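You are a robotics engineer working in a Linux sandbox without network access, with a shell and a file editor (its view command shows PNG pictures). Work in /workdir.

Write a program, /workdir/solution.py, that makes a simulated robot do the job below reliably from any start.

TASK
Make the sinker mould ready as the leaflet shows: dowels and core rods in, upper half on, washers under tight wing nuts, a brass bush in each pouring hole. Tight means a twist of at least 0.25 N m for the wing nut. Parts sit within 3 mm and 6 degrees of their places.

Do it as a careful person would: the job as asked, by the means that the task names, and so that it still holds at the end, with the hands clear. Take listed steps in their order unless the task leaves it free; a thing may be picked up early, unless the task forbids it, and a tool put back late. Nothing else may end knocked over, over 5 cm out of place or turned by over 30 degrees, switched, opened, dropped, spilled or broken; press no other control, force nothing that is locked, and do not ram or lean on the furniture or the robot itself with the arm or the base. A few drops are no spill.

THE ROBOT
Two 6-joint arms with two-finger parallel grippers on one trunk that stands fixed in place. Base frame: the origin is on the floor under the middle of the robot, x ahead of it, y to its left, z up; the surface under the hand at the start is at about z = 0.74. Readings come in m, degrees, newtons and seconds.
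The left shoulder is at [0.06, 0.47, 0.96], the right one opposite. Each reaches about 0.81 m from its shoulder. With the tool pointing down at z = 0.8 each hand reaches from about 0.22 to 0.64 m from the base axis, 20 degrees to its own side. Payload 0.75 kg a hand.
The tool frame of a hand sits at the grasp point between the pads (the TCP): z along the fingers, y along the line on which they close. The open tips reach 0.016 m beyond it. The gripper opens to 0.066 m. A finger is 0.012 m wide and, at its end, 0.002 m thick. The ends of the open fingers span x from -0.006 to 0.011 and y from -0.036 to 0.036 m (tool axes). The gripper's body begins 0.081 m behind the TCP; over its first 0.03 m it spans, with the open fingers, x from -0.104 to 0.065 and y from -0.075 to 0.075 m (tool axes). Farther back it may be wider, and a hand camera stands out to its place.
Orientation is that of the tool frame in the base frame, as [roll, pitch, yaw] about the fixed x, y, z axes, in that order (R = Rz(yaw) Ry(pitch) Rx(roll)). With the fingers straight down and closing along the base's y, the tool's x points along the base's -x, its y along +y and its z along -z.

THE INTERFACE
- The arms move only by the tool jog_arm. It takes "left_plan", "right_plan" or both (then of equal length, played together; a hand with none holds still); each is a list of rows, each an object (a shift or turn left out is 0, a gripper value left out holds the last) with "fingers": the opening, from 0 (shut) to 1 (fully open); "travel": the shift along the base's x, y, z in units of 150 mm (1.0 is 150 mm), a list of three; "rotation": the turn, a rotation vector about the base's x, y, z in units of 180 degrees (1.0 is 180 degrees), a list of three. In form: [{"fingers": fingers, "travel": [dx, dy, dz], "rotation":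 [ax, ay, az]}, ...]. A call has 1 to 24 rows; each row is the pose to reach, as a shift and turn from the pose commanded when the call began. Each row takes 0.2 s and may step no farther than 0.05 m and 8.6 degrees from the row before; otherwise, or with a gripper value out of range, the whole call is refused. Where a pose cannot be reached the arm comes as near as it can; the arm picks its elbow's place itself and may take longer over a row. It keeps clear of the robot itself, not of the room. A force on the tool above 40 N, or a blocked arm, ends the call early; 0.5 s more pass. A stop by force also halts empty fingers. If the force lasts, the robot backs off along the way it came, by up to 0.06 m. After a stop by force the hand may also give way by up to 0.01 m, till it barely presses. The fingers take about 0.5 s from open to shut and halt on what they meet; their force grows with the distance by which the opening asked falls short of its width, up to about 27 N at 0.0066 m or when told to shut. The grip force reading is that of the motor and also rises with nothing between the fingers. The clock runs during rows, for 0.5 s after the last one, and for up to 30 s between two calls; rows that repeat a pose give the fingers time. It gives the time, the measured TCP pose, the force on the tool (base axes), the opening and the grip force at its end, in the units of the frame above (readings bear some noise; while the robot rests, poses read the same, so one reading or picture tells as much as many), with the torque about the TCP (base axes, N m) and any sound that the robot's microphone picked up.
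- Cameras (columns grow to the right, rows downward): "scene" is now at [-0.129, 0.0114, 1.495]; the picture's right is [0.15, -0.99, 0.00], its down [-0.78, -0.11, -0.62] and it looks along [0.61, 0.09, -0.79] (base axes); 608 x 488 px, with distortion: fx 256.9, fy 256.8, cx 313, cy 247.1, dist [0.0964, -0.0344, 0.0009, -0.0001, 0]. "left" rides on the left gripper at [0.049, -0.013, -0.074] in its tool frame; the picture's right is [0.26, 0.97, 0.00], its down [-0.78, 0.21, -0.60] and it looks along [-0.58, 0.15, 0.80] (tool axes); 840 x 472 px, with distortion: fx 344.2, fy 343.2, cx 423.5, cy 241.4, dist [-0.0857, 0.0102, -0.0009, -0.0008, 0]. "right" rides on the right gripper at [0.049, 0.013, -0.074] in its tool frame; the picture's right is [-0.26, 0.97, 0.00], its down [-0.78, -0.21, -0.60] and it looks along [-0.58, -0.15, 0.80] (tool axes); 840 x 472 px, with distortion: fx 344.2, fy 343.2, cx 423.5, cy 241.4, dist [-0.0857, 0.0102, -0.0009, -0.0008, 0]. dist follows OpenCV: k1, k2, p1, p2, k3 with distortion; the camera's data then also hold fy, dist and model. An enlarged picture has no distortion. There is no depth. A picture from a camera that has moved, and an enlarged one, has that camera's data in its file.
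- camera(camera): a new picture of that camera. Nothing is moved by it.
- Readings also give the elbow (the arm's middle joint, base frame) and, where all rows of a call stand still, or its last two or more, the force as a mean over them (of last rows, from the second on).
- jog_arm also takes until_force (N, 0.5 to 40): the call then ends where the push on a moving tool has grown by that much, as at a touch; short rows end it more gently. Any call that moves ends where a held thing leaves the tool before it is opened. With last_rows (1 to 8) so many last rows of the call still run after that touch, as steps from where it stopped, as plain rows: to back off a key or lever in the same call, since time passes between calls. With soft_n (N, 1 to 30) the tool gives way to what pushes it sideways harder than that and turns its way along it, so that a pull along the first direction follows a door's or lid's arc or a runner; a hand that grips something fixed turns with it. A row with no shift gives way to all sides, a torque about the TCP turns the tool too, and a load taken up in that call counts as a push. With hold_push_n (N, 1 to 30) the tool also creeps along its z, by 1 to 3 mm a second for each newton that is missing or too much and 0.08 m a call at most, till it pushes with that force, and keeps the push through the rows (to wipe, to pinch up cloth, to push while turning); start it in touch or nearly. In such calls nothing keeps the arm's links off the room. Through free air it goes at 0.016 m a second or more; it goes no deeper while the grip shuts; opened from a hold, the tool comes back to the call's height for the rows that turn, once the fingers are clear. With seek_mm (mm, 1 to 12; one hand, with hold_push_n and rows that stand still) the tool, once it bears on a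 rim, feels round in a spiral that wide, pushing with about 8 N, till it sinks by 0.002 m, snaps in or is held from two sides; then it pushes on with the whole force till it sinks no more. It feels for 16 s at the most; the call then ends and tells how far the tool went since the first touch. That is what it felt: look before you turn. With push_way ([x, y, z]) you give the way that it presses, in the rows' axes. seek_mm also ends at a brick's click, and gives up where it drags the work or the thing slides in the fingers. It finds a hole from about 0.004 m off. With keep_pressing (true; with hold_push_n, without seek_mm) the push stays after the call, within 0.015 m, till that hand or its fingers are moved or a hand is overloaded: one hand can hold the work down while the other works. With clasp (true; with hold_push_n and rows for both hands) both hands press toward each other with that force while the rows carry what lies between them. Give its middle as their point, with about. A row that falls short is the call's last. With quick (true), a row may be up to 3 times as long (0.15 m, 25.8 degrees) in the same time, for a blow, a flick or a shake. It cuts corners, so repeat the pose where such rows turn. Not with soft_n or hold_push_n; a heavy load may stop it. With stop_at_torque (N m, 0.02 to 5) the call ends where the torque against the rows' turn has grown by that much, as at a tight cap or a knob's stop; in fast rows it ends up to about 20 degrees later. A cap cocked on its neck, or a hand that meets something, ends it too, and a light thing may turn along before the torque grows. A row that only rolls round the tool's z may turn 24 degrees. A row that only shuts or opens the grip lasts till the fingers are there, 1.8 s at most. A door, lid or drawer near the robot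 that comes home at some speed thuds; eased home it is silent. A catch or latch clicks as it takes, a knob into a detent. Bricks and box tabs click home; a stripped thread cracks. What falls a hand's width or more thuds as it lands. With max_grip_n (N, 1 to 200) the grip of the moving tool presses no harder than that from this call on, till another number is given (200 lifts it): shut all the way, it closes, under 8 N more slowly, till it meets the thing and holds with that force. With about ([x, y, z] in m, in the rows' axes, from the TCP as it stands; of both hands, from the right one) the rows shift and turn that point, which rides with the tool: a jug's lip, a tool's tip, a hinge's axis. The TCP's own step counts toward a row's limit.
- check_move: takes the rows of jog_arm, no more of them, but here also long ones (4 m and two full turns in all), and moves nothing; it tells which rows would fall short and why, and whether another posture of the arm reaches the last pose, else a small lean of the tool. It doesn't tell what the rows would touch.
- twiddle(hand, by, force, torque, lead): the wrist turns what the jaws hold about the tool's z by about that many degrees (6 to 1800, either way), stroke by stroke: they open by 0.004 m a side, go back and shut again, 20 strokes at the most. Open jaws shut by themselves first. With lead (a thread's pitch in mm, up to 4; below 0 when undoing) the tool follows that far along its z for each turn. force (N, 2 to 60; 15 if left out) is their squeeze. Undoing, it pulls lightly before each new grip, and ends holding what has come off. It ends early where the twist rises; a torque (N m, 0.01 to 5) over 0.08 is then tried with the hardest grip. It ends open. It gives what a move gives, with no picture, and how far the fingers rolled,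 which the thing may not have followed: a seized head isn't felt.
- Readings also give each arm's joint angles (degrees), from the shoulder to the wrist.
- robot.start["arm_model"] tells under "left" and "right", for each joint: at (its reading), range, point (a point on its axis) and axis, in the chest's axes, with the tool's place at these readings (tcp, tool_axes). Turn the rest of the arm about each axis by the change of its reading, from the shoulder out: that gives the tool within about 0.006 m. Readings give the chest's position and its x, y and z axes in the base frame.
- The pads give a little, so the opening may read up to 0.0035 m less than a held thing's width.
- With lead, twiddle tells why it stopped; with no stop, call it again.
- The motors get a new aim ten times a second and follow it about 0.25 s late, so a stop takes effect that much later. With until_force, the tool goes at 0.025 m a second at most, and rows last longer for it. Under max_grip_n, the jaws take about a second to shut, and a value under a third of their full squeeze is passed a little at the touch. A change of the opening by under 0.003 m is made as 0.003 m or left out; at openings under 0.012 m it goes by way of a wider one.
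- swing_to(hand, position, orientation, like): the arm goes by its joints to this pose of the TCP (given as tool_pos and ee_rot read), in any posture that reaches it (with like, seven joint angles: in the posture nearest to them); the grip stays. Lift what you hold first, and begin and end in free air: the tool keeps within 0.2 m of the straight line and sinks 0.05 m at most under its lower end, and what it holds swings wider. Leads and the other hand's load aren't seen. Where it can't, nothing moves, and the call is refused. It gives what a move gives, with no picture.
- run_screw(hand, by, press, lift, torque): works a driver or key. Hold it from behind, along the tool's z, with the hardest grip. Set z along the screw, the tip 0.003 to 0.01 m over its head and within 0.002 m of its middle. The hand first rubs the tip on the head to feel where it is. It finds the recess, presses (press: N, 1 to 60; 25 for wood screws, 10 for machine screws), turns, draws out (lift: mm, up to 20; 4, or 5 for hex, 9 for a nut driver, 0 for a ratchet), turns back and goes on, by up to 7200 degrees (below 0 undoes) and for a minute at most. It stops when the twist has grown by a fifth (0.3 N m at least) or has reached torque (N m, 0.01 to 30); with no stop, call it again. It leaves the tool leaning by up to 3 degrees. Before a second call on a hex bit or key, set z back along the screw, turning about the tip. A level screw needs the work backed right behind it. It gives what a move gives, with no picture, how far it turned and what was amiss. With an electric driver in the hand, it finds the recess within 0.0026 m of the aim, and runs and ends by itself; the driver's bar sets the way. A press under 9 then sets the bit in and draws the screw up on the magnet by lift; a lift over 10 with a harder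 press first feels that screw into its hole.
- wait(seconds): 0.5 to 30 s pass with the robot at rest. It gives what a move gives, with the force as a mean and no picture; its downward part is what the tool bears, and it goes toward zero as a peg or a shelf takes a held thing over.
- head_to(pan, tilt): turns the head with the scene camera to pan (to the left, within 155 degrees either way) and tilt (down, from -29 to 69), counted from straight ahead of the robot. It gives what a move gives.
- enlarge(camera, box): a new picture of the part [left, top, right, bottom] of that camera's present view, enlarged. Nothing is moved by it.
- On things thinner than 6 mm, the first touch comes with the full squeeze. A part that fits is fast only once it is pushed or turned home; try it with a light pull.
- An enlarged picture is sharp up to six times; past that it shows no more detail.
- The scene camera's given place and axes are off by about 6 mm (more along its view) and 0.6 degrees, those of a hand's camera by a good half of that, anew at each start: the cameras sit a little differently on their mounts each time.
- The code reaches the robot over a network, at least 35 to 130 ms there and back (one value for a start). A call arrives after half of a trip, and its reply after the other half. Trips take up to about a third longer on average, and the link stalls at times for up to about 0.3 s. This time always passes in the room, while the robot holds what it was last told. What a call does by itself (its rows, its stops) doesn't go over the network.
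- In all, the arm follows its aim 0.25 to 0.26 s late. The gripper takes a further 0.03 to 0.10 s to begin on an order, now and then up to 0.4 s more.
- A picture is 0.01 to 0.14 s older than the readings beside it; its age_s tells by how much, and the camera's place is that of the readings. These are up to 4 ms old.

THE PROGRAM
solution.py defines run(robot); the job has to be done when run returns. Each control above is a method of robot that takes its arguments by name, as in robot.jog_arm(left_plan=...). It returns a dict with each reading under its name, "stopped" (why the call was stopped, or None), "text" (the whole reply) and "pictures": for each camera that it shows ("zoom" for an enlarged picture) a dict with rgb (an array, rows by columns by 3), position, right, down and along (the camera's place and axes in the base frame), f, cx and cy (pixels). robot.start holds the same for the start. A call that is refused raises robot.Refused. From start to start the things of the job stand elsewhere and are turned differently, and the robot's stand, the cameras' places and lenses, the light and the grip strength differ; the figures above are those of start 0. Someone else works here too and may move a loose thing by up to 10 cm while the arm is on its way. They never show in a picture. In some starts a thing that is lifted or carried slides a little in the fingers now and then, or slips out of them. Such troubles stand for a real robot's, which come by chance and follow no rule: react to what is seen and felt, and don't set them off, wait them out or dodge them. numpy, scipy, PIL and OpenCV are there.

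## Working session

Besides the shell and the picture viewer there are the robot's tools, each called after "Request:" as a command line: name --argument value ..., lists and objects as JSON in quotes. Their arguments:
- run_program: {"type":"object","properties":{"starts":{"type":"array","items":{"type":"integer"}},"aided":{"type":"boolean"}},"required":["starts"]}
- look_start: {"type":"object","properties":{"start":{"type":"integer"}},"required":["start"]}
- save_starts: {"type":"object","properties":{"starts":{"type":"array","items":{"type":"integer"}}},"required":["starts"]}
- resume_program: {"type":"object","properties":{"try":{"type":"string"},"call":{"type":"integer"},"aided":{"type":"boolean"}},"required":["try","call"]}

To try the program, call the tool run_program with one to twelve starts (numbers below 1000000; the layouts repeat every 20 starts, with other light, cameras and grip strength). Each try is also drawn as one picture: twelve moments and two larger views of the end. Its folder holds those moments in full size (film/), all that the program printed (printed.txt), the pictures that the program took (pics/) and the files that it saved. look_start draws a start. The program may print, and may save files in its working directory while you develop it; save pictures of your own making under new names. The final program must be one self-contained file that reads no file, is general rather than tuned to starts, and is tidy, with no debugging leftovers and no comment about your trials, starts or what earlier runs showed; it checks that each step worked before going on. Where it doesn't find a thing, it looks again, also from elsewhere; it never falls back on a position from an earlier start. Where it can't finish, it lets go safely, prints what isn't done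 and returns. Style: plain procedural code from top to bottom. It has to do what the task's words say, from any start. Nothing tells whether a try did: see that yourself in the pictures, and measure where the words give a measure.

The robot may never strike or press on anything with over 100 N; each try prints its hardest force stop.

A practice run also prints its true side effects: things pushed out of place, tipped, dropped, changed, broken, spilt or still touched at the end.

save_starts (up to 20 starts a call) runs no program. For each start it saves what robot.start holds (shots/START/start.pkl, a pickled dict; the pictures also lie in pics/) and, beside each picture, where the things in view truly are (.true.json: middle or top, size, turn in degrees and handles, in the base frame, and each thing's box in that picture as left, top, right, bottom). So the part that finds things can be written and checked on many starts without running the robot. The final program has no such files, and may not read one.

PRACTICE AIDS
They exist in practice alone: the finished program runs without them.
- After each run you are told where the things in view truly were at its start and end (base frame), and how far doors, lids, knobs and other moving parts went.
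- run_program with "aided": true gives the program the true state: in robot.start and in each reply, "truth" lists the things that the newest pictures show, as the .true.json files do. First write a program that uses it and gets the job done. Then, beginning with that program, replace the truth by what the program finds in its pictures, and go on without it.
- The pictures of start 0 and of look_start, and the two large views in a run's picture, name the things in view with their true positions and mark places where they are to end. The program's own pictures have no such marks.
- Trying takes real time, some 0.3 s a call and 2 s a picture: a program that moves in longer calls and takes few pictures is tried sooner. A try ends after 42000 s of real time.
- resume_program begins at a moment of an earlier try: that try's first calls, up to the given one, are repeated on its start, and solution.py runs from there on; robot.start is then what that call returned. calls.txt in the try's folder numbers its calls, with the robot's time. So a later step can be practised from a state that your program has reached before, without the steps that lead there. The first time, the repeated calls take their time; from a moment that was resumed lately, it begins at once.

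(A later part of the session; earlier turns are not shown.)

```bash
cd /workdir; cat src/p3_arm.py src/p4_see.py
```

```text
# ---------------------------------------------------------------- the arms

SHOULDER = {"left": np.array([0.06, 0.47, 0.96]), "right": np.array([0.06, -0.47, 0.96])}
UPPER_ARM, FOREARM, WRIST_TO_TCP = np.array([0.06, 0, 0.3]), 0.3, 0.2
JOINT_AXES = (2, 1, 1, 0, 1, 0)
JOINT_LOW, JOINT_HIGH = np.array([[-100, -70, 20, -130, 10, -176], [100, 70, 165, 130, 124, 176]]) * DEG
LONGEST_REACH = 0.599
STIFFNESS = np.array([43, 265, 227, 10, 37, 10.4])
FRICTION_LAG = np.array([0.11, 1.1, 0.45, 0.1, 0.25, 0.15]) * DEG
DOWN = spin(1, np.pi)


def chain(hand, q):
    """The tool's pose, and a point on the axis and the axis of each joint, at the joint angles q."""
    links = (SHOULDER[hand], 0 * EX, UPPER_ARM, FOREARM * EX, 0 * EX, 0 * EX)
    T, points, axes = np.eye(4), [], []
    for link, axis, angle in zip(links, JOINT_AXES, q - [0, 0, np.pi / 2, 0, 0, 0]):
        T = T @ pose(link) @ spin(axis, angle)
        points.append(T[:3, 3])
        axes.append(T[:3, axis])
    return T @ pose(WRIST_TO_TCP * EX) @ spin(1, np.pi / 2), np.array(points), np.array(axes)


def joints_for(hand, T):
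    """The joint angles for one tool pose or many, and how far the wrist then is from the shoulder."""
    wrist = T[..., :3, 3] - WRIST_TO_TCP * T[..., :3, 2] - SHOULDER[hand]
    reach = np.linalg.norm(wrist, axis=-1)
    upper, crook = np.linalg.norm(UPPER_ARM), np.arctan2(UPPER_ARM[0], UPPER_ARM[2])
    waist = np.arctan2(wrist[..., 1], wrist[..., 0])
    shoulder = (np.arctan2(np.hypot(wrist[..., 0], wrist[..., 1]), wrist[..., 2]) - crook
                - np.arccos(np.clip((upper ** 2 + reach ** 2 - FOREARM ** 2) / (2 * upper * reach), -1, 1)))
    elbow = np.pi + crook - np.arccos(np.clip((upper ** 2 + FOREARM ** 2 - reach ** 2) / (2 * upper * FOREARM), -1, 1))
    M = spin(1, np.pi / 2 - shoulder - elbow) @ spin(2, -waist) @ T @ spin(1, -np.pi / 2)
    return np.stack([waist, shoulder, elbow, np.arctan2(M[..., 1, 0], -M[..., 2, 0]),
                     np.arccos(np.clip(M[..., 0, 0], -1, 1)), np.arctan2(M[..., 0, 1], M[..., 0, 2])], -1), reach


def yielding(hand, q, load, pull=(0, 0, 0)):
    """How far the joints give way under the arm's weight, a load (kg) and a pull (N) that the tool exerts."""
    T, points, axes = chain(hand, q)
    torque = np.zeros(6)
    for place, count, force in ((points[2], 2, 16.6 * EZ), (points[3], 3, 4.9 * EZ),
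                                (T[:3, 3], 6, (0.7 + 9.8 * load) * EZ + pull)):
        torque[:count] += (axes[:count] * np.cross(place - points[:count], force)).sum(1)
    return torque / STIFFNESS


# The filter's state: the scene camera's error, then for each arm the errors of its joints' zeros, of its stand,
# what is left over near its present posture and the error of its camera's mount, then a nudge for each thing.
SCENE = slice(0, 6)
ZEROS, STAND, LOCAL, MOUNT = ({hand: slice(6 + 24 * i + 6 * k, 12 + 24 * i + 6 * k) for i, hand in enumerate(HANDS)}
                              for k in range(4))
FIRST_THING = 54
LOCAL_DOUBT = doubt(0.45, 0.13)


def stand_of(job, hand):
    return nudge(pose(SHOULDER[hand]), job.error[STAND[hand]]) @ pose(-SHOULDER[hand])


def tool_of(job, hand, q=None):
    """Where the tool truly is when the joints read q, or now."""
    q = job.arms[hand].q if q is None else q
    return nudge(stand_of(job, hand) @ chain(hand, q + job.error[ZEROS[hand]])[0], job.error[LOCAL[hand]])


def readings_for(job, hand, T):
    """What the joints read with the tool truly at one pose or many, and the wrist's reach."""
    local = job.error[LOCAL[hand]]
    T = np.array(T)
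    T[..., :3, :3] = turn(-local[3:]) @ T[..., :3, :3]
    T[..., :3, 3] -= local[:3]
    q, reach = joints_for(hand, inverse(stand_of(job, hand)) @ T)
    return q - job.error[ZEROS[hand]], reach


def solve(job, hand, T):
    q, reach = readings_for(job, hand, T)
    if np.any(reach > LONGEST_REACH) or np.any(q < JOINT_LOW) or np.any(q > JOINT_HIGH):
        raise Trouble(f"out of the {hand} hand's reach")
    return q


def tool_sway(job, hand, point):
    """How errors of the state nudge the tool, about point."""
    T, points, axes = chain(hand, job.arms[hand].q + job.error[ZEROS[hand]])
    M = np.zeros((6, len(job.P)))
    M[:, ZEROS[hand]] = np.vstack([np.cross(axes, point - points).T, axes.T])
    M[:, STAND[hand]] = lever(SHOULDER[hand], point)
    M[:, LOCAL[hand]] = lever(T[:3, 3], point)
    return M


def loosen(job, hand, keep):
    """Forgets all but the share keep of what is known about the arm's error near its last posture."""
    part = LOCAL[hand]
    job.error[part] *= keep
    job.P[part] *= keep
    job.P[:, part] *= keep
    job.P[part, part] += (1 - keep ** 2) * LOCAL_DOUBT


def note_posture(job, hand, T):
    arm = job.arms[hand]
    moved = gap(T, arm.read)
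    loosen(job, hand, np.exp(-np.linalg.norm(moved[:3]) / 0.25 - np.linalg.norm(moved[3:]) / 1.5))
    arm.read, arm.q = T, joints_for(hand, T)[0]


def read_pose(reply, hand):
    return pose(reply[hand + "_tool_pos"], Rotation.from_euler("xyz", reply[hand + "_ee_rot"], degrees=True).as_matrix())


def note_readings(job, reply):
    for hand, arm in job.arms.items():
        note_posture(job, hand, read_pose(reply, hand))
        arm.opening, arm.force = reply[hand + "_opening"], np.array(reply[hand + "_wrist_force"])


# ---------------------------------------------------------------- edges in pictures

def camera_pose(picture):
    axes = Rotation.from_matrix(np.c_[picture["right"], picture["down"], picture["along"]]).as_matrix()
    return pose(picture["position"], axes)


def contrast(slope, level):
    """How strong a change of colour is; a change of brightness alone, as at a shadow, counts less."""
    change = slope / (level + 20)
    bright = change.mean(-1, keepdims=True)
    return np.sqrt(bright[..., 0] ** 2 + 4 * ((change - bright) ** 2).sum(-1))


def make_view(picture, camera):
    """An enlarged picture, which has no distortion, made ready for fitting."""
    image = picture["rgb"].astype(np.float32)
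    view = Record(camera=camera, read=camera_pose(picture), f=picture["f"], edges=None, colours=None,
                           centre=np.array([picture["cx"], picture["cy"]]), size=np.array(image.shape[1::-1]),
                           smooth=cv2.GaussianBlur(image, (0, 0), 0.9), level=cv2.GaussianBlur(image, (0, 0), 5))
    few = view.smooth[::4]
    view.grain = 2 * np.median(contrast((few[:, 2:] - few[:, :-2]) / 2, view.level[::4, 1:-1]))
    return view


def project(view, points):
    """The pixels and depths of points."""
    local = apply(inverse(view.T), points)
    depth = local[..., 2:]
    return local[..., :2] / np.maximum(depth, 0.005) * view.f + view.centre, depth[..., 0]


def within(view, pixels, border):
    return (pixels > border).all(-1) & (pixels < view.size - 1 - border).all(-1)


def pixel_slopes(view, points, origin):
    """How the pixels of points change with a nudge of their body about origin."""
    x, y, z = apply(inverse(view.T), points).T
    shift = np.stack([np.c_[1 / z, 0 * z, -x / z ** 2], np.c_[0 * z, 1 / z, -y / z ** 2]], 1) * view.f @ view.T[:3, :3].T
    return np.concatenate([shift, np.cross((points - origin)[:, None], shift)], 2)


def hidden_by(form, T, points, eye, margin):
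    """Which points a form at T, grown by margin, hides from the eye."""
    back = inverse(T)
    points, eye = apply(back, points), apply(back, eye)
    rays = eye - points
    ways = unit(rays)

    def passing(middle, radius):
        to = middle - eye
        return np.flatnonzero(to @ to - (ways @ to) ** 2 < (radius + 2 * abs(margin)) ** 2)

    hidden = np.zeros(len(points), bool)
    for solid in form.solids if len(passing(form.middle, form.radius)) else ():
        near = passing(solid["middle"], solid["radius"])
        room = solid["offsets"] + margin - points[near] @ solid["normals"].T
        speed = rays[near] @ solid["normals"].T
        t = room / np.where(np.abs(speed) < 1e-9, 1e-9, speed)
        hidden[near] |= np.where(speed <= -1e-9, t, 0).max(1, initial=0) < np.where(speed > -1e-9, t, 1).min(1, initial=1)
    return hidden


def in_sight(view, points, blockers):
    pixels, depth = project(view, points)
    keep = (depth > 0.015) & within(view, pixels, 4)
    for form, T, margin in blockers:
        if keep.any():
            keep[keep] = ~hidden_by(form, T, points[keep], view.T[:3, 3], margin)
    return keep


def outline(view, form, T, blockers):
    """The edge points of a form that a view shows: their trust, places, pixels and normals in the picture."""
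    way = unit(apply(inverse(T), view.T[:3, 3]) - form.point)
    a, b = (form.n1 * way).sum(1), (form.n2 * way).sum(1)
    index = np.flatnonzero((a * b < 0) | (form.sharp & (np.maximum(a, b) > 0.12)))
    index = index[in_sight(view, apply(T, form.point[index]), [(form, T, -0.2 * MM)] + blockers)]
    points = apply(T, form.point[index])
    pixels = project(view, points)[0]
    along = project(view, points + 0.1 * MM * form.tangent[index] @ T[:3, :3].T)[0] - pixels
    return form.trust[index], points, pixels, unit(along[:, ::-1] * [1, -1])


def sample(image, pixels):
    pixels = pixels.astype(np.float32)
    return cv2.remap(image, pixels[..., 0], pixels[..., 1], cv2.INTER_LINEAR, borderMode=cv2.BORDER_REPLICATE)


def nearest_edges(view, pixels, normals, blur):
    """For each pixel, how far along its normal the picture has an edge within about blur, and how surely (0 to 1)."""
    reach = int(3 * blur + 1)
    line = pixels[:, None] + np.arange(-reach - 2, reach + 3)[None, :, None] * normals[:, None]
    side = 1.5 * normals[:, None, ::-1] * [1, -1]
    colour = sum(sample(view.smooth, line + k * side) for k in (-1, 0, 1)) / 3
    strength = contrast((colour[:, 2:] - colour[:, :-2]) / 2, sample(view.level, pixels[:, None]))
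    left, here, right = strength[:, :-2], strength[:, 1:-1], strength[:, 2:]
    peak = (here > left) & (here >= right)
    offset = np.arange(-reach, reach + 1) + 0.5 * (left - right) / np.minimum(left - 2 * here + right, -1e-9) * peak
    above = np.maximum(here - view.grain, 0)
    weight = peak * above / (above + 0.03) * np.exp(-offset ** 2 / (2 * blur ** 2))
    total = weight.sum(1)
    return (weight * offset).sum(1) / (total + 1e-9), total / (total + 0.15)


def edge_maps(view, blur):
    """For eight directions of the normal, how near each pixel of the halved picture is to such an edge."""
    if view.edges is None:
        small, level = cv2.pyrDown(view.smooth), cv2.pyrDown(view.level)
        du, dv = cv2.Sobel(small, -1, 1, 0) / 8, cv2.Sobel(small, -1, 0, 1) / 8
        s = np.stack([contrast(np.cos(a) * du + np.sin(a) * dv, level) for a in np.arange(8) * np.pi / 8], -1)
        above = np.maximum(s - s.mean(-1, keepdims=True) - 0.5 * view.grain, 0)
        view.edges = {0: (above / (above + 0.015)).astype(np.float32)}
    level = max(1, int(round(2 * np.log2(blur))))
    if level not in view.edges:
        view.edges[level] = np.dstack([cv2.GaussianBlur(view.edges[0][..., k:k + 4], (0, 0), 2 ** (level / 2 - 1))
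                                       for k in (0, 4)])
    return view.edges[level]


def edge_score(maps, pixels, normals, trust):
    way = np.round(np.arctan2(normals[..., 1], normals[..., 0]) / (np.pi / 8)).astype(int) % 8
    at = np.clip(np.round(pixels / 2).astype(int), 0, np.array(maps.shape[1::-1]) - 1)
    return maps[at[..., 1], at[..., 0], way] @ trust / trust.sum()


def search(view, trust, pixels, normals, slopes, spread):
    """The nudge, drawn from the covariance spread, that lays an outline best on the picture's edges."""
    dice = np.random.default_rng(0)
    pick = dice.permutation(len(pixels))[:300]
    trust, pixels, normals = trust[pick], pixels[pick].astype(np.float32), normals[pick]
    root = np.linalg.cholesky(spread + 1e-14 * np.eye(6))
    moves = (slopes[pick] @ root).astype(np.float32)
    scale = np.sqrt((moves ** 2).sum((1, 2)).mean())
    count = int(np.clip(80 * scale, 500, 3000))
    tries, width = dice.normal(size=(count, 6)) * dice.uniform(0.2, 1.3, (count, 1)), 1.0
    while True:
        moved = pixels + np.tensordot(tries.astype(np.float32), moves, (1, 2))
        score = edge_score(edge_maps(view, max(1.5, 0.25 * width * scale)), moved, normals, trust)
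        best = tries[np.argsort(-score * (1 - 0.004 * (tries ** 2).sum(1)))[:count // 100 + 10]]
        if width * scale < 2.5:
            return root @ best[0]
        width *= 0.6
        tries = np.vstack([best, np.repeat(best, 30, 0) + 0.5 * width * dice.normal(size=(30 * len(best), 6))])


def fit(view, form, T, spread, blockers, d=None):
    """Lays a form, believed at T with the covariance spread, on a view, beginning at the nudge d if one is given.

    Gives the nudge, what the edges tell of it as an information matrix and vector, the share of the outline
    that lies on edges and the outline's weight; or None where too little of the form is in sight.
    """
    trust, points, pixels, normals = outline(view, form, T if d is None else nudge(T, d), blockers)
    if trust.sum() < 10:
        return None
    if d is None:
        slopes = pixel_slopes(view, points, T[:3, 3])
        across = np.einsum("ni,nij->nj", normals, slopes)
        vague = np.sqrt(((across @ spread) * across).sum(1).mean()) > 1.8
        d = search(view, trust, pixels, normals, slopes, spread) if vague else np.zeros(6)
    for blur in (2.6, 2, 1.5, 1.2, 1.2):
        placed = nudge(T, d)
        trust, points, pixels, normals = outline(view, form, placed, blockers)
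        if trust.sum() < 8:
            return None
        offset, sure = nearest_edges(view, pixels, normals, blur)
        across = np.einsum("ni,nij->nj", normals, pixel_slopes(view, points, placed[:3, 3]))
        weighed = across.T * trust * sure / (2 * blur ** 2)
        H = weighed @ across
        g = weighed @ offset + H @ d
        d = spread @ np.linalg.solve(np.eye(6) + H @ spread, g)
    return Record(d=d, H=H, g=g, support=trust @ sure / trust.sum(), weight=trust.sum(), T=nudge(T, d))


# ---------------------------------------------------------------- the filter

def place_of(job, thing):
    """A thing's pose on the bench; one that is held is kept in the axes of its tool."""
    return tool_of(job, thing.hand) @ thing.T if thing.hand else thing.T


def believe(job, thing, T, spread, hand=None):
    thing.T, thing.hand = T, hand
    job.P[thing.slot] = job.P[:, thing.slot] = 0
    job.P[thing.slot, thing.slot] = spread


def known(job, *kinds):
    return [thing for thing in job.things if thing.T is not None and (not kinds or thing.kind in kinds)]


def fingers_of(job, hand):
    half = job.arms[hand].opening / 2
    return [Record(kind=kind, T=pose(side * half * EY), hand=hand, slot=None)
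            for kind, side in (("finger -", -1), ("finger +", 1))]


def aim_view(job, view):
    """Sets a view's pose to where its camera truly is."""
    if view.camera == "scene":
        view.T = nudge(view.read, job.error[SCENE])
    else:
        view.T = tool_of(job, view.camera) @ nudge(job.arms[view.camera].mount, job.error[MOUNT[view.camera]])


def relative_sway(job, view, thing):
    """How errors of the state nudge a thing against the camera of a view."""
    point = place_of(job, thing)[:3, 3]
    M = tool_sway(job, thing.hand, point) if thing.hand else np.zeros((6, len(job.P)))
    if thing.slot:
        M[:, thing.slot] = both(tool_of(job, thing.hand)[:3, :3]) if thing.hand else np.eye(6)
    if view.camera == "scene":
        M[:, SCENE] = -lever(view.T[:3, 3], point)
    else:
        M -= tool_sway(job, view.camera, point)
        M[:, MOUNT[view.camera]] = -lever(view.T[:3, 3], point) @ both(tool_of(job, view.camera)[:3, :3])
    return M


def learn(job, M, spread, H, g):
    """Takes in information (H, g) about the nudge M @ state, whose covariance before it was spread."""
    gain = job.P @ M.T @ np.linalg.inv(np.eye(6) + H @ spread)
    change = gain @ g
    job.P -= gain @ H @ M @ job.P
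    job.P = (job.P + job.P.T) / 2
    job.error += change[:FIRST_THING]
    for thing in known(job):
        thing.T = nudge(thing.T, change[thing.slot])


def blockers_for(job, view, thing):
    fingers = fingers_of(job, view.camera) if view.camera in HANDS else []
    return [(FORMS[other.kind], place_of(job, other), (-0.2 if other.kind in FITTINGS + ("upper",) else 0.7) * MM)
            for other in known(job) + fingers if other is not thing and (other.slot or other.kind != thing.kind)]


def model_doubt(view, thing, T):
    """What a wire model's own faults and a blurred outline leave open, however many edges agree."""
    radius = FORMS[thing.kind].radius
    ray = T[:3, 3] - view.T[:3, 3]
    spread = doubt(0.12, 0.15 / (radius / MM) / DEG)
    spread[:3, :3] += np.outer(ray, ray) * (0.22 * MM / radius) ** 2
    return spread


def sight(job, view, thing, d=None):
    """Fits a thing in a view, and learns from it if the picture bears the fit out."""
    aim_view(job, view)
    T, M = place_of(job, thing), relative_sway(job, view, thing)
    spread = M @ job.P @ M.T + model_doubt(view, thing, T)
    blockers = blockers_for(job, view, thing)
    found = fit(view, FORMS[thing.kind], T, spread, blockers, d)
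    if found:
        found.good = borne_out(job, view, thing.kind, found, blockers)
        if found.good:
            learn(job, M, spread, found.H, found.g)
    return found


def rough_shift(job, view, anchor):
    """The nudge of the anchor by which all that is well known falls on the edges of a badly aimed view."""
    aim_view(job, view)
    sure = [thing for thing in known(job) if not thing.hand]
    lines = [outline(view, FORMS[thing.kind], thing.T, blockers_for(job, view, thing)) for thing in sure]
    trust, points, pixels, normals = (np.concatenate(column) for column in zip(*lines))
    M = relative_sway(job, view, anchor)
    return search(view, trust, pixels, normals, pixel_slopes(view, points, anchor.T[:3, 3]), M @ job.P @ M.T)


def hand_view(job, hand):
    picture = job.robot.enlarge(camera=hand, box=[120, 0, 720, 337])["pictures"]["zoom"]
    view = make_view(picture, hand)
    note_posture(job, hand, view.read @ inverse(job.arms[hand].mount))
    return view


def look(job, hand, *wanted, rough=False):
    """Takes a picture with a hand's camera and learns from it; gives the fits of the wanted things."""
    view = hand_view(job, hand)
    if job.arms[hand].held is None:
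        for finger in fingers_of(job, hand):
            sight(job, view, finger)
    aim_view(job, view)
    things = [thing for thing in known(job) if thing.hand in (None, hand) and thing not in wanted]
    weights = [outline(view, FORMS[thing.kind], place_of(job, thing), [])[0].sum() for thing in things]
    for rank, i in enumerate(np.argsort(weights)[::-1][:7]):
        if weights[i] > 30:
            sight(job, view, things[i], rough_shift(job, view, things[i]) if rough and not rank else None)
    return [sight(job, view, thing) for thing in wanted]
```

```bash
cd /workdir; cat src/p5_find.py
```

```text
# ---------------------------------------------------------------- finding things

# Hues as the logarithms of red and blue over green, counted from the bench's own green.
COLOURS = ("bench", "wood", "dim", "grey", "dark", "orange", "brass", "gaudy", "taken")
BENCH, WOOD, DIM, GREY, DARK, TAKEN = 0, 1, 2, 3, 4, 8
HUES = {"bench": [(0, 0)], "wood": [(0.38, -0.18), (0.43, -0.28)], "grey": [(0.13, 0.07), (0.22, 0.11)],
        "orange": [(0.6, -0.4), (0.72, -0.65)], "brass": [(0.3, -0.7), (0.47, -0.68), (0.6, -1), (0.7, -1.5)],
        "gaudy": [(1.2, 0), (-0.4, 0.7)]}
# How well each colour of a pixel speaks for a face of the given colour. Dim is shadow, or metal that mirrors the ground.
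LIKENESS = {"wood": (-1, 1, 0, -0.3, -0.2, 0, 0, 0, 0),
            "grey": (-1, -0.6, 0.25, 1, 0.3, -1, -1, 0, -0.5),
            "dark": (-1, -1, 0.35, 0.1, 1, -1, -1, -1, -0.5),
            "orange": (-1, -0.7, -0.5, -1, -0.5, 1, -0.3, 0, -0.5),
            "brass": (-1, -0.8, -0.4, -1, -0.2, -0.2, 1, -1, -0.5),
            "red": (0, 0, 0, -3, 0, 0, 0, 8, 0)}
# The ways a thing may lie, as its turn about x in degrees.
RESTS = {"rod": (90,), "bush": (0, 180, 90, 40), "dowel": (0, 90), "nut": (90, 0, 180)}
ROUND = ("bush", "dowel", "washer")


def colours_of(job, view):
    """The index in COLOURS of each pixel."""
    if view.colours is None:
        logs = np.log(view.smooth + 4)
        if view.camera not in job.green:
            few = logs[::8, ::8].reshape(-1, 3)
            few = few[few[:, 1] > 3.7]
            redness = few[:, 0] - few[:, 1]
            job.green[view.camera] = np.median(few[redness < np.percentile(redness, 8) + 0.06], 0)
        logs -= job.green[view.camera]
        red, blue = logs[..., 0] - logs[..., 1], logs[..., 2] - logs[..., 1]
        nearest, view.colours = np.full(red.shape, np.inf, np.float32), np.zeros(red.shape, np.uint8)
        for name, hues in HUES.items():
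            for r, b in hues:
                distance = (red - r) ** 2 + (blue - b) ** 2
                view.colours[distance < nearest] = COLOURS.index(name)
                nearest = np.minimum(nearest, distance)
        stride = 4 if view.camera == "scene" else 8
        few = cv2.medianBlur(view.smooth[::stride, ::stride, 1].astype(np.uint8), 17)
        shade = np.log((view.smooth[..., 1] + 4) / (cv2.resize(few, tuple(view.size)) + np.float32(4)))
        ground, level = view.colours <= WOOD, logs[..., 1]
        view.colours[ground & (shade < -0.28)] = DIM
        view.colours[ground & (shade < -0.7) & (level < -0.7) | (view.colours == GREY) & (level < -0.45)] = DARK
    return view.colours


def paint(canvas, pixels, value):
    cv2.fillConvexPoly(canvas, cv2.convexHull(np.round(pixels * 16).astype(np.int32)), value, shift=4)


def blank(view, canvas, form, T, value):
    """Paints over a form in a picture of the view's size."""
    for solid in form.solids:
        pixels, depth = project(view, apply(T, solid["corners"]))
        if depth.min() > 0.005:
            paint(canvas, pixels, value)


def faces_of(form):
    return list(dict.fromkeys(solid["colour"] for solid in form.solids if solid["colour"]))


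def silhouette(view, form, T, stride):
    """A mask for each of the form's colours and one for a ring round it, and their corner in the thinned picture."""
    pixels = project(view, apply(T, form.corners))[0] / stride
    corner = np.floor(pixels.min(0)).astype(int) - 4
    canvas = np.zeros(np.ceil(pixels.max(0) - corner + 5).astype(int)[::-1], np.uint8)
    faces = faces_of(form)
    for solid in form.solids:
        if solid["colour"]:
            paint(canvas, project(view, apply(T, solid["corners"]))[0] / stride - corner, faces.index(solid["colour"]) + 1)
    ring = cv2.dilate(canvas, np.ones((9, 9))) > cv2.dilate(canvas, np.ones((3, 3))) * 9
    return np.dstack([canvas == i + 1 for i in range(len(faces))] + [ring]).astype(np.float32), corner


def likeness_table(form):
    """For each colour of a pixel, what it counts in each mask of a silhouette."""
    rows = [LIKENESS[face] for face in faces_of(form)]
    return np.array(rows + [-1.0 * (np.array(rows[0]) == 1)], np.float32).T


def cut(image, corner, size, fill):
    return cv2.warpAffine(image, np.c_[np.eye(2), -corner], tuple(size), flags=cv2.INTER_NEAREST, borderValue=fill)


def colour_match(job, view, form, T, blockers):
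    """How well the colours of what is in sight of a form are right, from -1 to 1."""
    if project(view, apply(T, form.corners))[1].min() < 0.02:
        return 0
    masks, corner = silhouette(view, form, T, 1)
    size = np.array(masks.shape[1::-1])
    window = Record(T=view.T, f=view.f, centre=view.centre - corner)
    patch = cut(colours_of(job, view), corner, size, 255)
    for other, place, _ in blockers:
        if other in (FORMS["finger -"], FORMS["finger +"]):
            blank(window, patch, other, place, 255)
    seen = patch < 255
    return (masks[seen][:, :-1] * likeness_table(form)[patch[seen], :-1]).sum() / (masks[seen][:, :-1].sum() + 20)


def borne_out(job, view, kind, found, blockers):
    if found.support < 0.42:
        return False
    return kind not in PARTS or kind == "upper" or colour_match(job, view, FORMS[kind], found.T, blockers) > 0.2


def point_at(view, pixel, height):
    """The point of a pixel's ray at the given height."""
    ray = view.T[:3, :3] @ np.r_[(pixel - view.centre) / view.f, 1]
    return view.T[:3, 3] + ray * (height - view.T[2, 3]) / min(ray[2], -0.05)


def floor_under(job, point):
    """The height of the bench or of the board at a point."""
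    boards = [apply(inverse(thing.T), point) for thing in known(job, "nut board", "rod board")]
    return TABLE + BOARD_TOP * MM * any((np.abs(p[:2]) < FORMS["nut board"].corners.max(0)[:2]).all() for p in boards)


def standing(job, view, kind, pixel, R):
    """The pose with the turn R and its origin on the ray of a pixel at which a thing stands on bench or board."""
    height = -(FORMS[kind].corners @ R[2]).min()
    floor = TABLE if kind in FITTINGS else floor_under(job, point_at(view, pixel, TABLE + BOARD_TOP * MM + height))
    return pose(point_at(view, pixel, floor + height), R)


def guesses(job, view, colours, kind, pixel):
    """The poses near a pixel that explain the colours best, each unlike the others, with their scores."""
    form, table = FORMS[kind], likeness_table(FORMS[kind])
    radius = form.radius * view.f / project(view, point_at(view, pixel, TABLE + 0.02))[1]
    stride = max(1, round(radius / 28))
    at, found = np.round(pixel / stride).astype(int), []
    colours = np.ascontiguousarray(colours[::stride, ::stride])
    for rest in RESTS.get(kind, (0,)):
        count = 1 if kind in ROUND and rest % 180 == 0 else min(72, int(1600 * form.radius))
        for yaw in np.arange(count) * 2 * np.pi / count:
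            R = (spin(2, yaw) @ spin(0, rest * DEG))[:3, :3]
            masks, corner = silhouette(view, form, standing(job, view, kind, pixel, R), stride)
            size = np.array(masks.shape[1::-1])
            scores = cv2.matchTemplate(table[cut(colours, at - size + 1, 2 * size - 1, TAKEN)], masks, cv2.TM_CCORR)
            _, score, _, shift = cv2.minMaxLoc(scores * masks[::-1, ::-1].max(-1))
            T = standing(job, view, kind, pixel + (at - size + 1 + shift - corner) * stride, R)
            found.append((score, score / masks[..., :-1].sum(), T))
    kept = []
    found.sort(key=lambda guess: -guess[0])
    for score, share, T in found:
        if share > 0.15 and score > 0.6 * found[0][0]:
            if all(np.linalg.norm(gap(T, other)[3:]) > 0.6 for _, other in kept):
                kept.append((score, T))
    return [(score / kept[0][0], T) for score, T in kept[:5]]


def first_doubt(view, kind, T):
    """What is open about a guess: mostly how high along its ray it lies and how it leans."""
    if kind in FITTINGS:
        return doubt(np.array([6, 6, 0.01]), np.array([0.01, 0.01, 3]))
    ray = unit(T[:3, 3] - view.T[:3, 3])
    spread = doubt(*{"upper": (4, np.array([5, 5, 3])), "rod": (2, np.array([12, 12, 5]))}.get(kind, (1.5, 8)))
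    spread[:3, :3] += np.outer(ray, ray) * (6 * MM) ** 2
    if kind == "rod":
        spread = lever(apply(T, [0, 0, -29 * MM]), T[:3, 3]) @ spread @ lever(apply(T, [0, 0, -29 * MM]), T[:3, 3]).T
    return spread


def best_guess(job, view, colours, thing, pixel):
    """The best fit of a thing near a pixel, or None."""
    form, blockers, fits = FORMS[thing.kind], blockers_for(job, view, thing), []
    for share, T in guesses(job, view, colours, thing.kind, pixel):
        spread = first_doubt(view, thing.kind, T)
        found = fit(view, form, T, spread, blockers)
        if found:
            found.match = colour_match(job, view, form, found.T, blockers)
            found.worth = found.support + 0.5 * share + 0.3 * found.match - 0.005 * found.d @ np.linalg.solve(spread, found.d)
            found.ground = ground_share(view, colours, form, found.T)
            found.kind, found.guess, found.spread = thing.kind, T, spread
            fits.append(found)
    return max(fits, key=lambda found: found.worth, default=None)


def take_guess(job, view, thing, found):
    """Enters a fresh find in the filter, tied to the camera that saw it."""
    believe(job, thing, found.guess, found.spread)
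    M = -relative_sway(job, view, thing)
    M[:, thing.slot] = 0
    M[[2, 3, 4] if thing.kind in FITTINGS else [2]] = 0
    job.P[thing.slot] += M @ job.P
    job.P[:, thing.slot] += job.P @ M.T
    sight(job, view, thing, found.d)


def free_colours(job, view, besides=None):
    """The colours of a view with the fingers and the known things but the boards painted over."""
    colours = colours_of(job, view).copy()
    taken = np.zeros_like(colours)
    for thing in known(job) + (fingers_of(job, view.camera) if view.camera in HANDS else []):
        if thing is not besides and "board" not in thing.kind and (not thing.hand or thing.hand == view.camera):
            blank(view, taken, FORMS[thing.kind], place_of(job, thing), 1)
    colours[cv2.dilate(taken, np.ones((3, 3))) > 0] = TAKEN
    return colours


def blobs(job, view, colours, kind, count):
    """The pixels where the colour of a kind stands out most from bench and boards, at about its size."""
    form = FORMS[kind]
    size = min(form.solids[0]["radius"], np.sort(np.ptp(form.solids[0]["corners"], axis=0))[1] * 0.8)
    size *= 0.6 * view.f / project(view, point_at(view, view.size / 2, TABLE))[1]
    stride = max(1, int(size / 3))

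    def mean(image, width):
        small = cv2.blur(image.astype(np.float32), (stride, stride))[::stride, ::stride]
        return cv2.GaussianBlur(small, (0, 0), width * size / stride)

    key = np.maximum(likeness_table(form)[:, :2 if kind == "base" else 1].max(1), 0)[colours]
    level = mean(key, 1) - mean(key, 2.5)
    ground = mean(colours <= DIM, 2.5) / (mean(colours != TAKEN, 2.5) - mean(key == 1, 2.5) * (kind in ("rod", "upper")) + 0.01)
    peaks = np.argwhere((level == cv2.dilate(level, np.ones((7, 7)))) & (level > 0.06) & (ground > (0.65 if kind == "rod" else 0.45)))
    pixels = []
    for peak in peaks[np.argsort(-level[tuple(peaks.T)])]:
        pixel = peak[::-1] * float(stride)
        x, y, _ = point_at(view, pixel, TABLE + 0.01)
        if job.front - 0.005 < x < 0.74 and abs(y) < 0.68 and all(np.linalg.norm(pixel - other) > (3.5 if kind == "rod" else 2) * size for other in pixels):
            pixels.append(pixel)
    return pixels[:count]


def ground_share(view, colours, form, T):
    """The share of bench and board in the picture just round a form."""
    masks, corner = silhouette(view, form, T, 2)
    patch = cut(colours[::2, ::2], corner, masks.shape[1::-1], TAKEN)[masks[..., -1] > 0]
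    return (patch <= DIM).sum() / ((patch != TAKEN).sum() + 1)


def convincing(found):
    return found.support > 0.45 and found.match > 0.25 and found.ground > 0.5


def discover(job, view):
    """Finds in a view the things whose place is not known, large ones first."""
    for kinds in (("base",), ("nut board", "rod board"), ("upper",), ("rod", "bush"), ("washer", "nut", "dowel")):
        missing = {kind: [thing for thing in job.things if thing.kind == kind and thing.T is None] for kind in kinds}
        aim_view(job, view)
        colours = free_colours(job, view)
        fits = [best_guess(job, view, colours, things[0], pixel) for kind, things in missing.items() if things
                for pixel in blobs(job, view, colours, kind, len(things) + (2 if kind in FITTINGS else 7))]
        for found in sorted(filter(None, fits), key=lambda found: -found.support - 0.3 * found.match):
            apart = 0.1 if found.kind in FITTINGS else 0.015
            others = [thing.T for thing in known(job, *kinds) if not thing.hand]
            alone = all(np.linalg.norm(found.T[:3, 3] - T[:3, 3]) > apart for T in others)
            if DEBUG: print('  ', found.kind, found.T[:3,3]*1e3, np.array([found.support, found.match, found.ground]), alone, len(missing[found.kind]))
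            if missing[found.kind] and alone and convincing(found):
                take_guess(job, view, missing[found.kind].pop(), found)


def scene_view(job):
    """Joins enlarged pictures of the scene camera into one sharp view of the whole bench."""
    plain = job.robot.head_to(pan=0, tilt=52)
    plain = job.robot.camera(camera="scene")["pictures"]["scene"]
    rough = Record(T=camera_pose(plain), f=plain["f"], centre=np.array([plain["cx"], plain["cy"]]))
    middles = project(rough, np.array([(x, y, TABLE) for x in (0.37, 0.6) for y in (0.52, 0.26, 0, -0.26, -0.52)]))[0]
    boxes = [np.r_[middle - (51, 41), middle + (51, 41)] for middle in middles]
    tiles = [job.robot.enlarge(camera="scene", box=box.tolist())["pictures"]["zoom"] for box in boxes]
    f = tiles[-1]["f"]
    frame = (project(rough, np.array([(0.21, 0.7, TABLE), (0.21, -0.7, TABLE), (0.85, 0, TABLE)]))[0] - rough.centre) * f / rough.f
    centre = -frame.min(0)
    image = np.zeros((*np.ptp(frame, axis=0).astype(int)[::-1], 3), np.uint8)
    for tile in [plain] + tiles:
        k = f / tile["f"]
        warp = np.c_[k * np.eye(2), centre - k * np.array([tile["cx"], tile["cy"]])]
        cv2.warpAffine(tile["rgb"], warp, image.shape[1::-1], image, cv2.INTER_LINEAR, cv2.BORDER_TRANSPARENT)
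    return make_view(dict(plain, rgb=image, f=f, cx=centre[0], cy=centre[1]), "scene")
DEBUG=False
```

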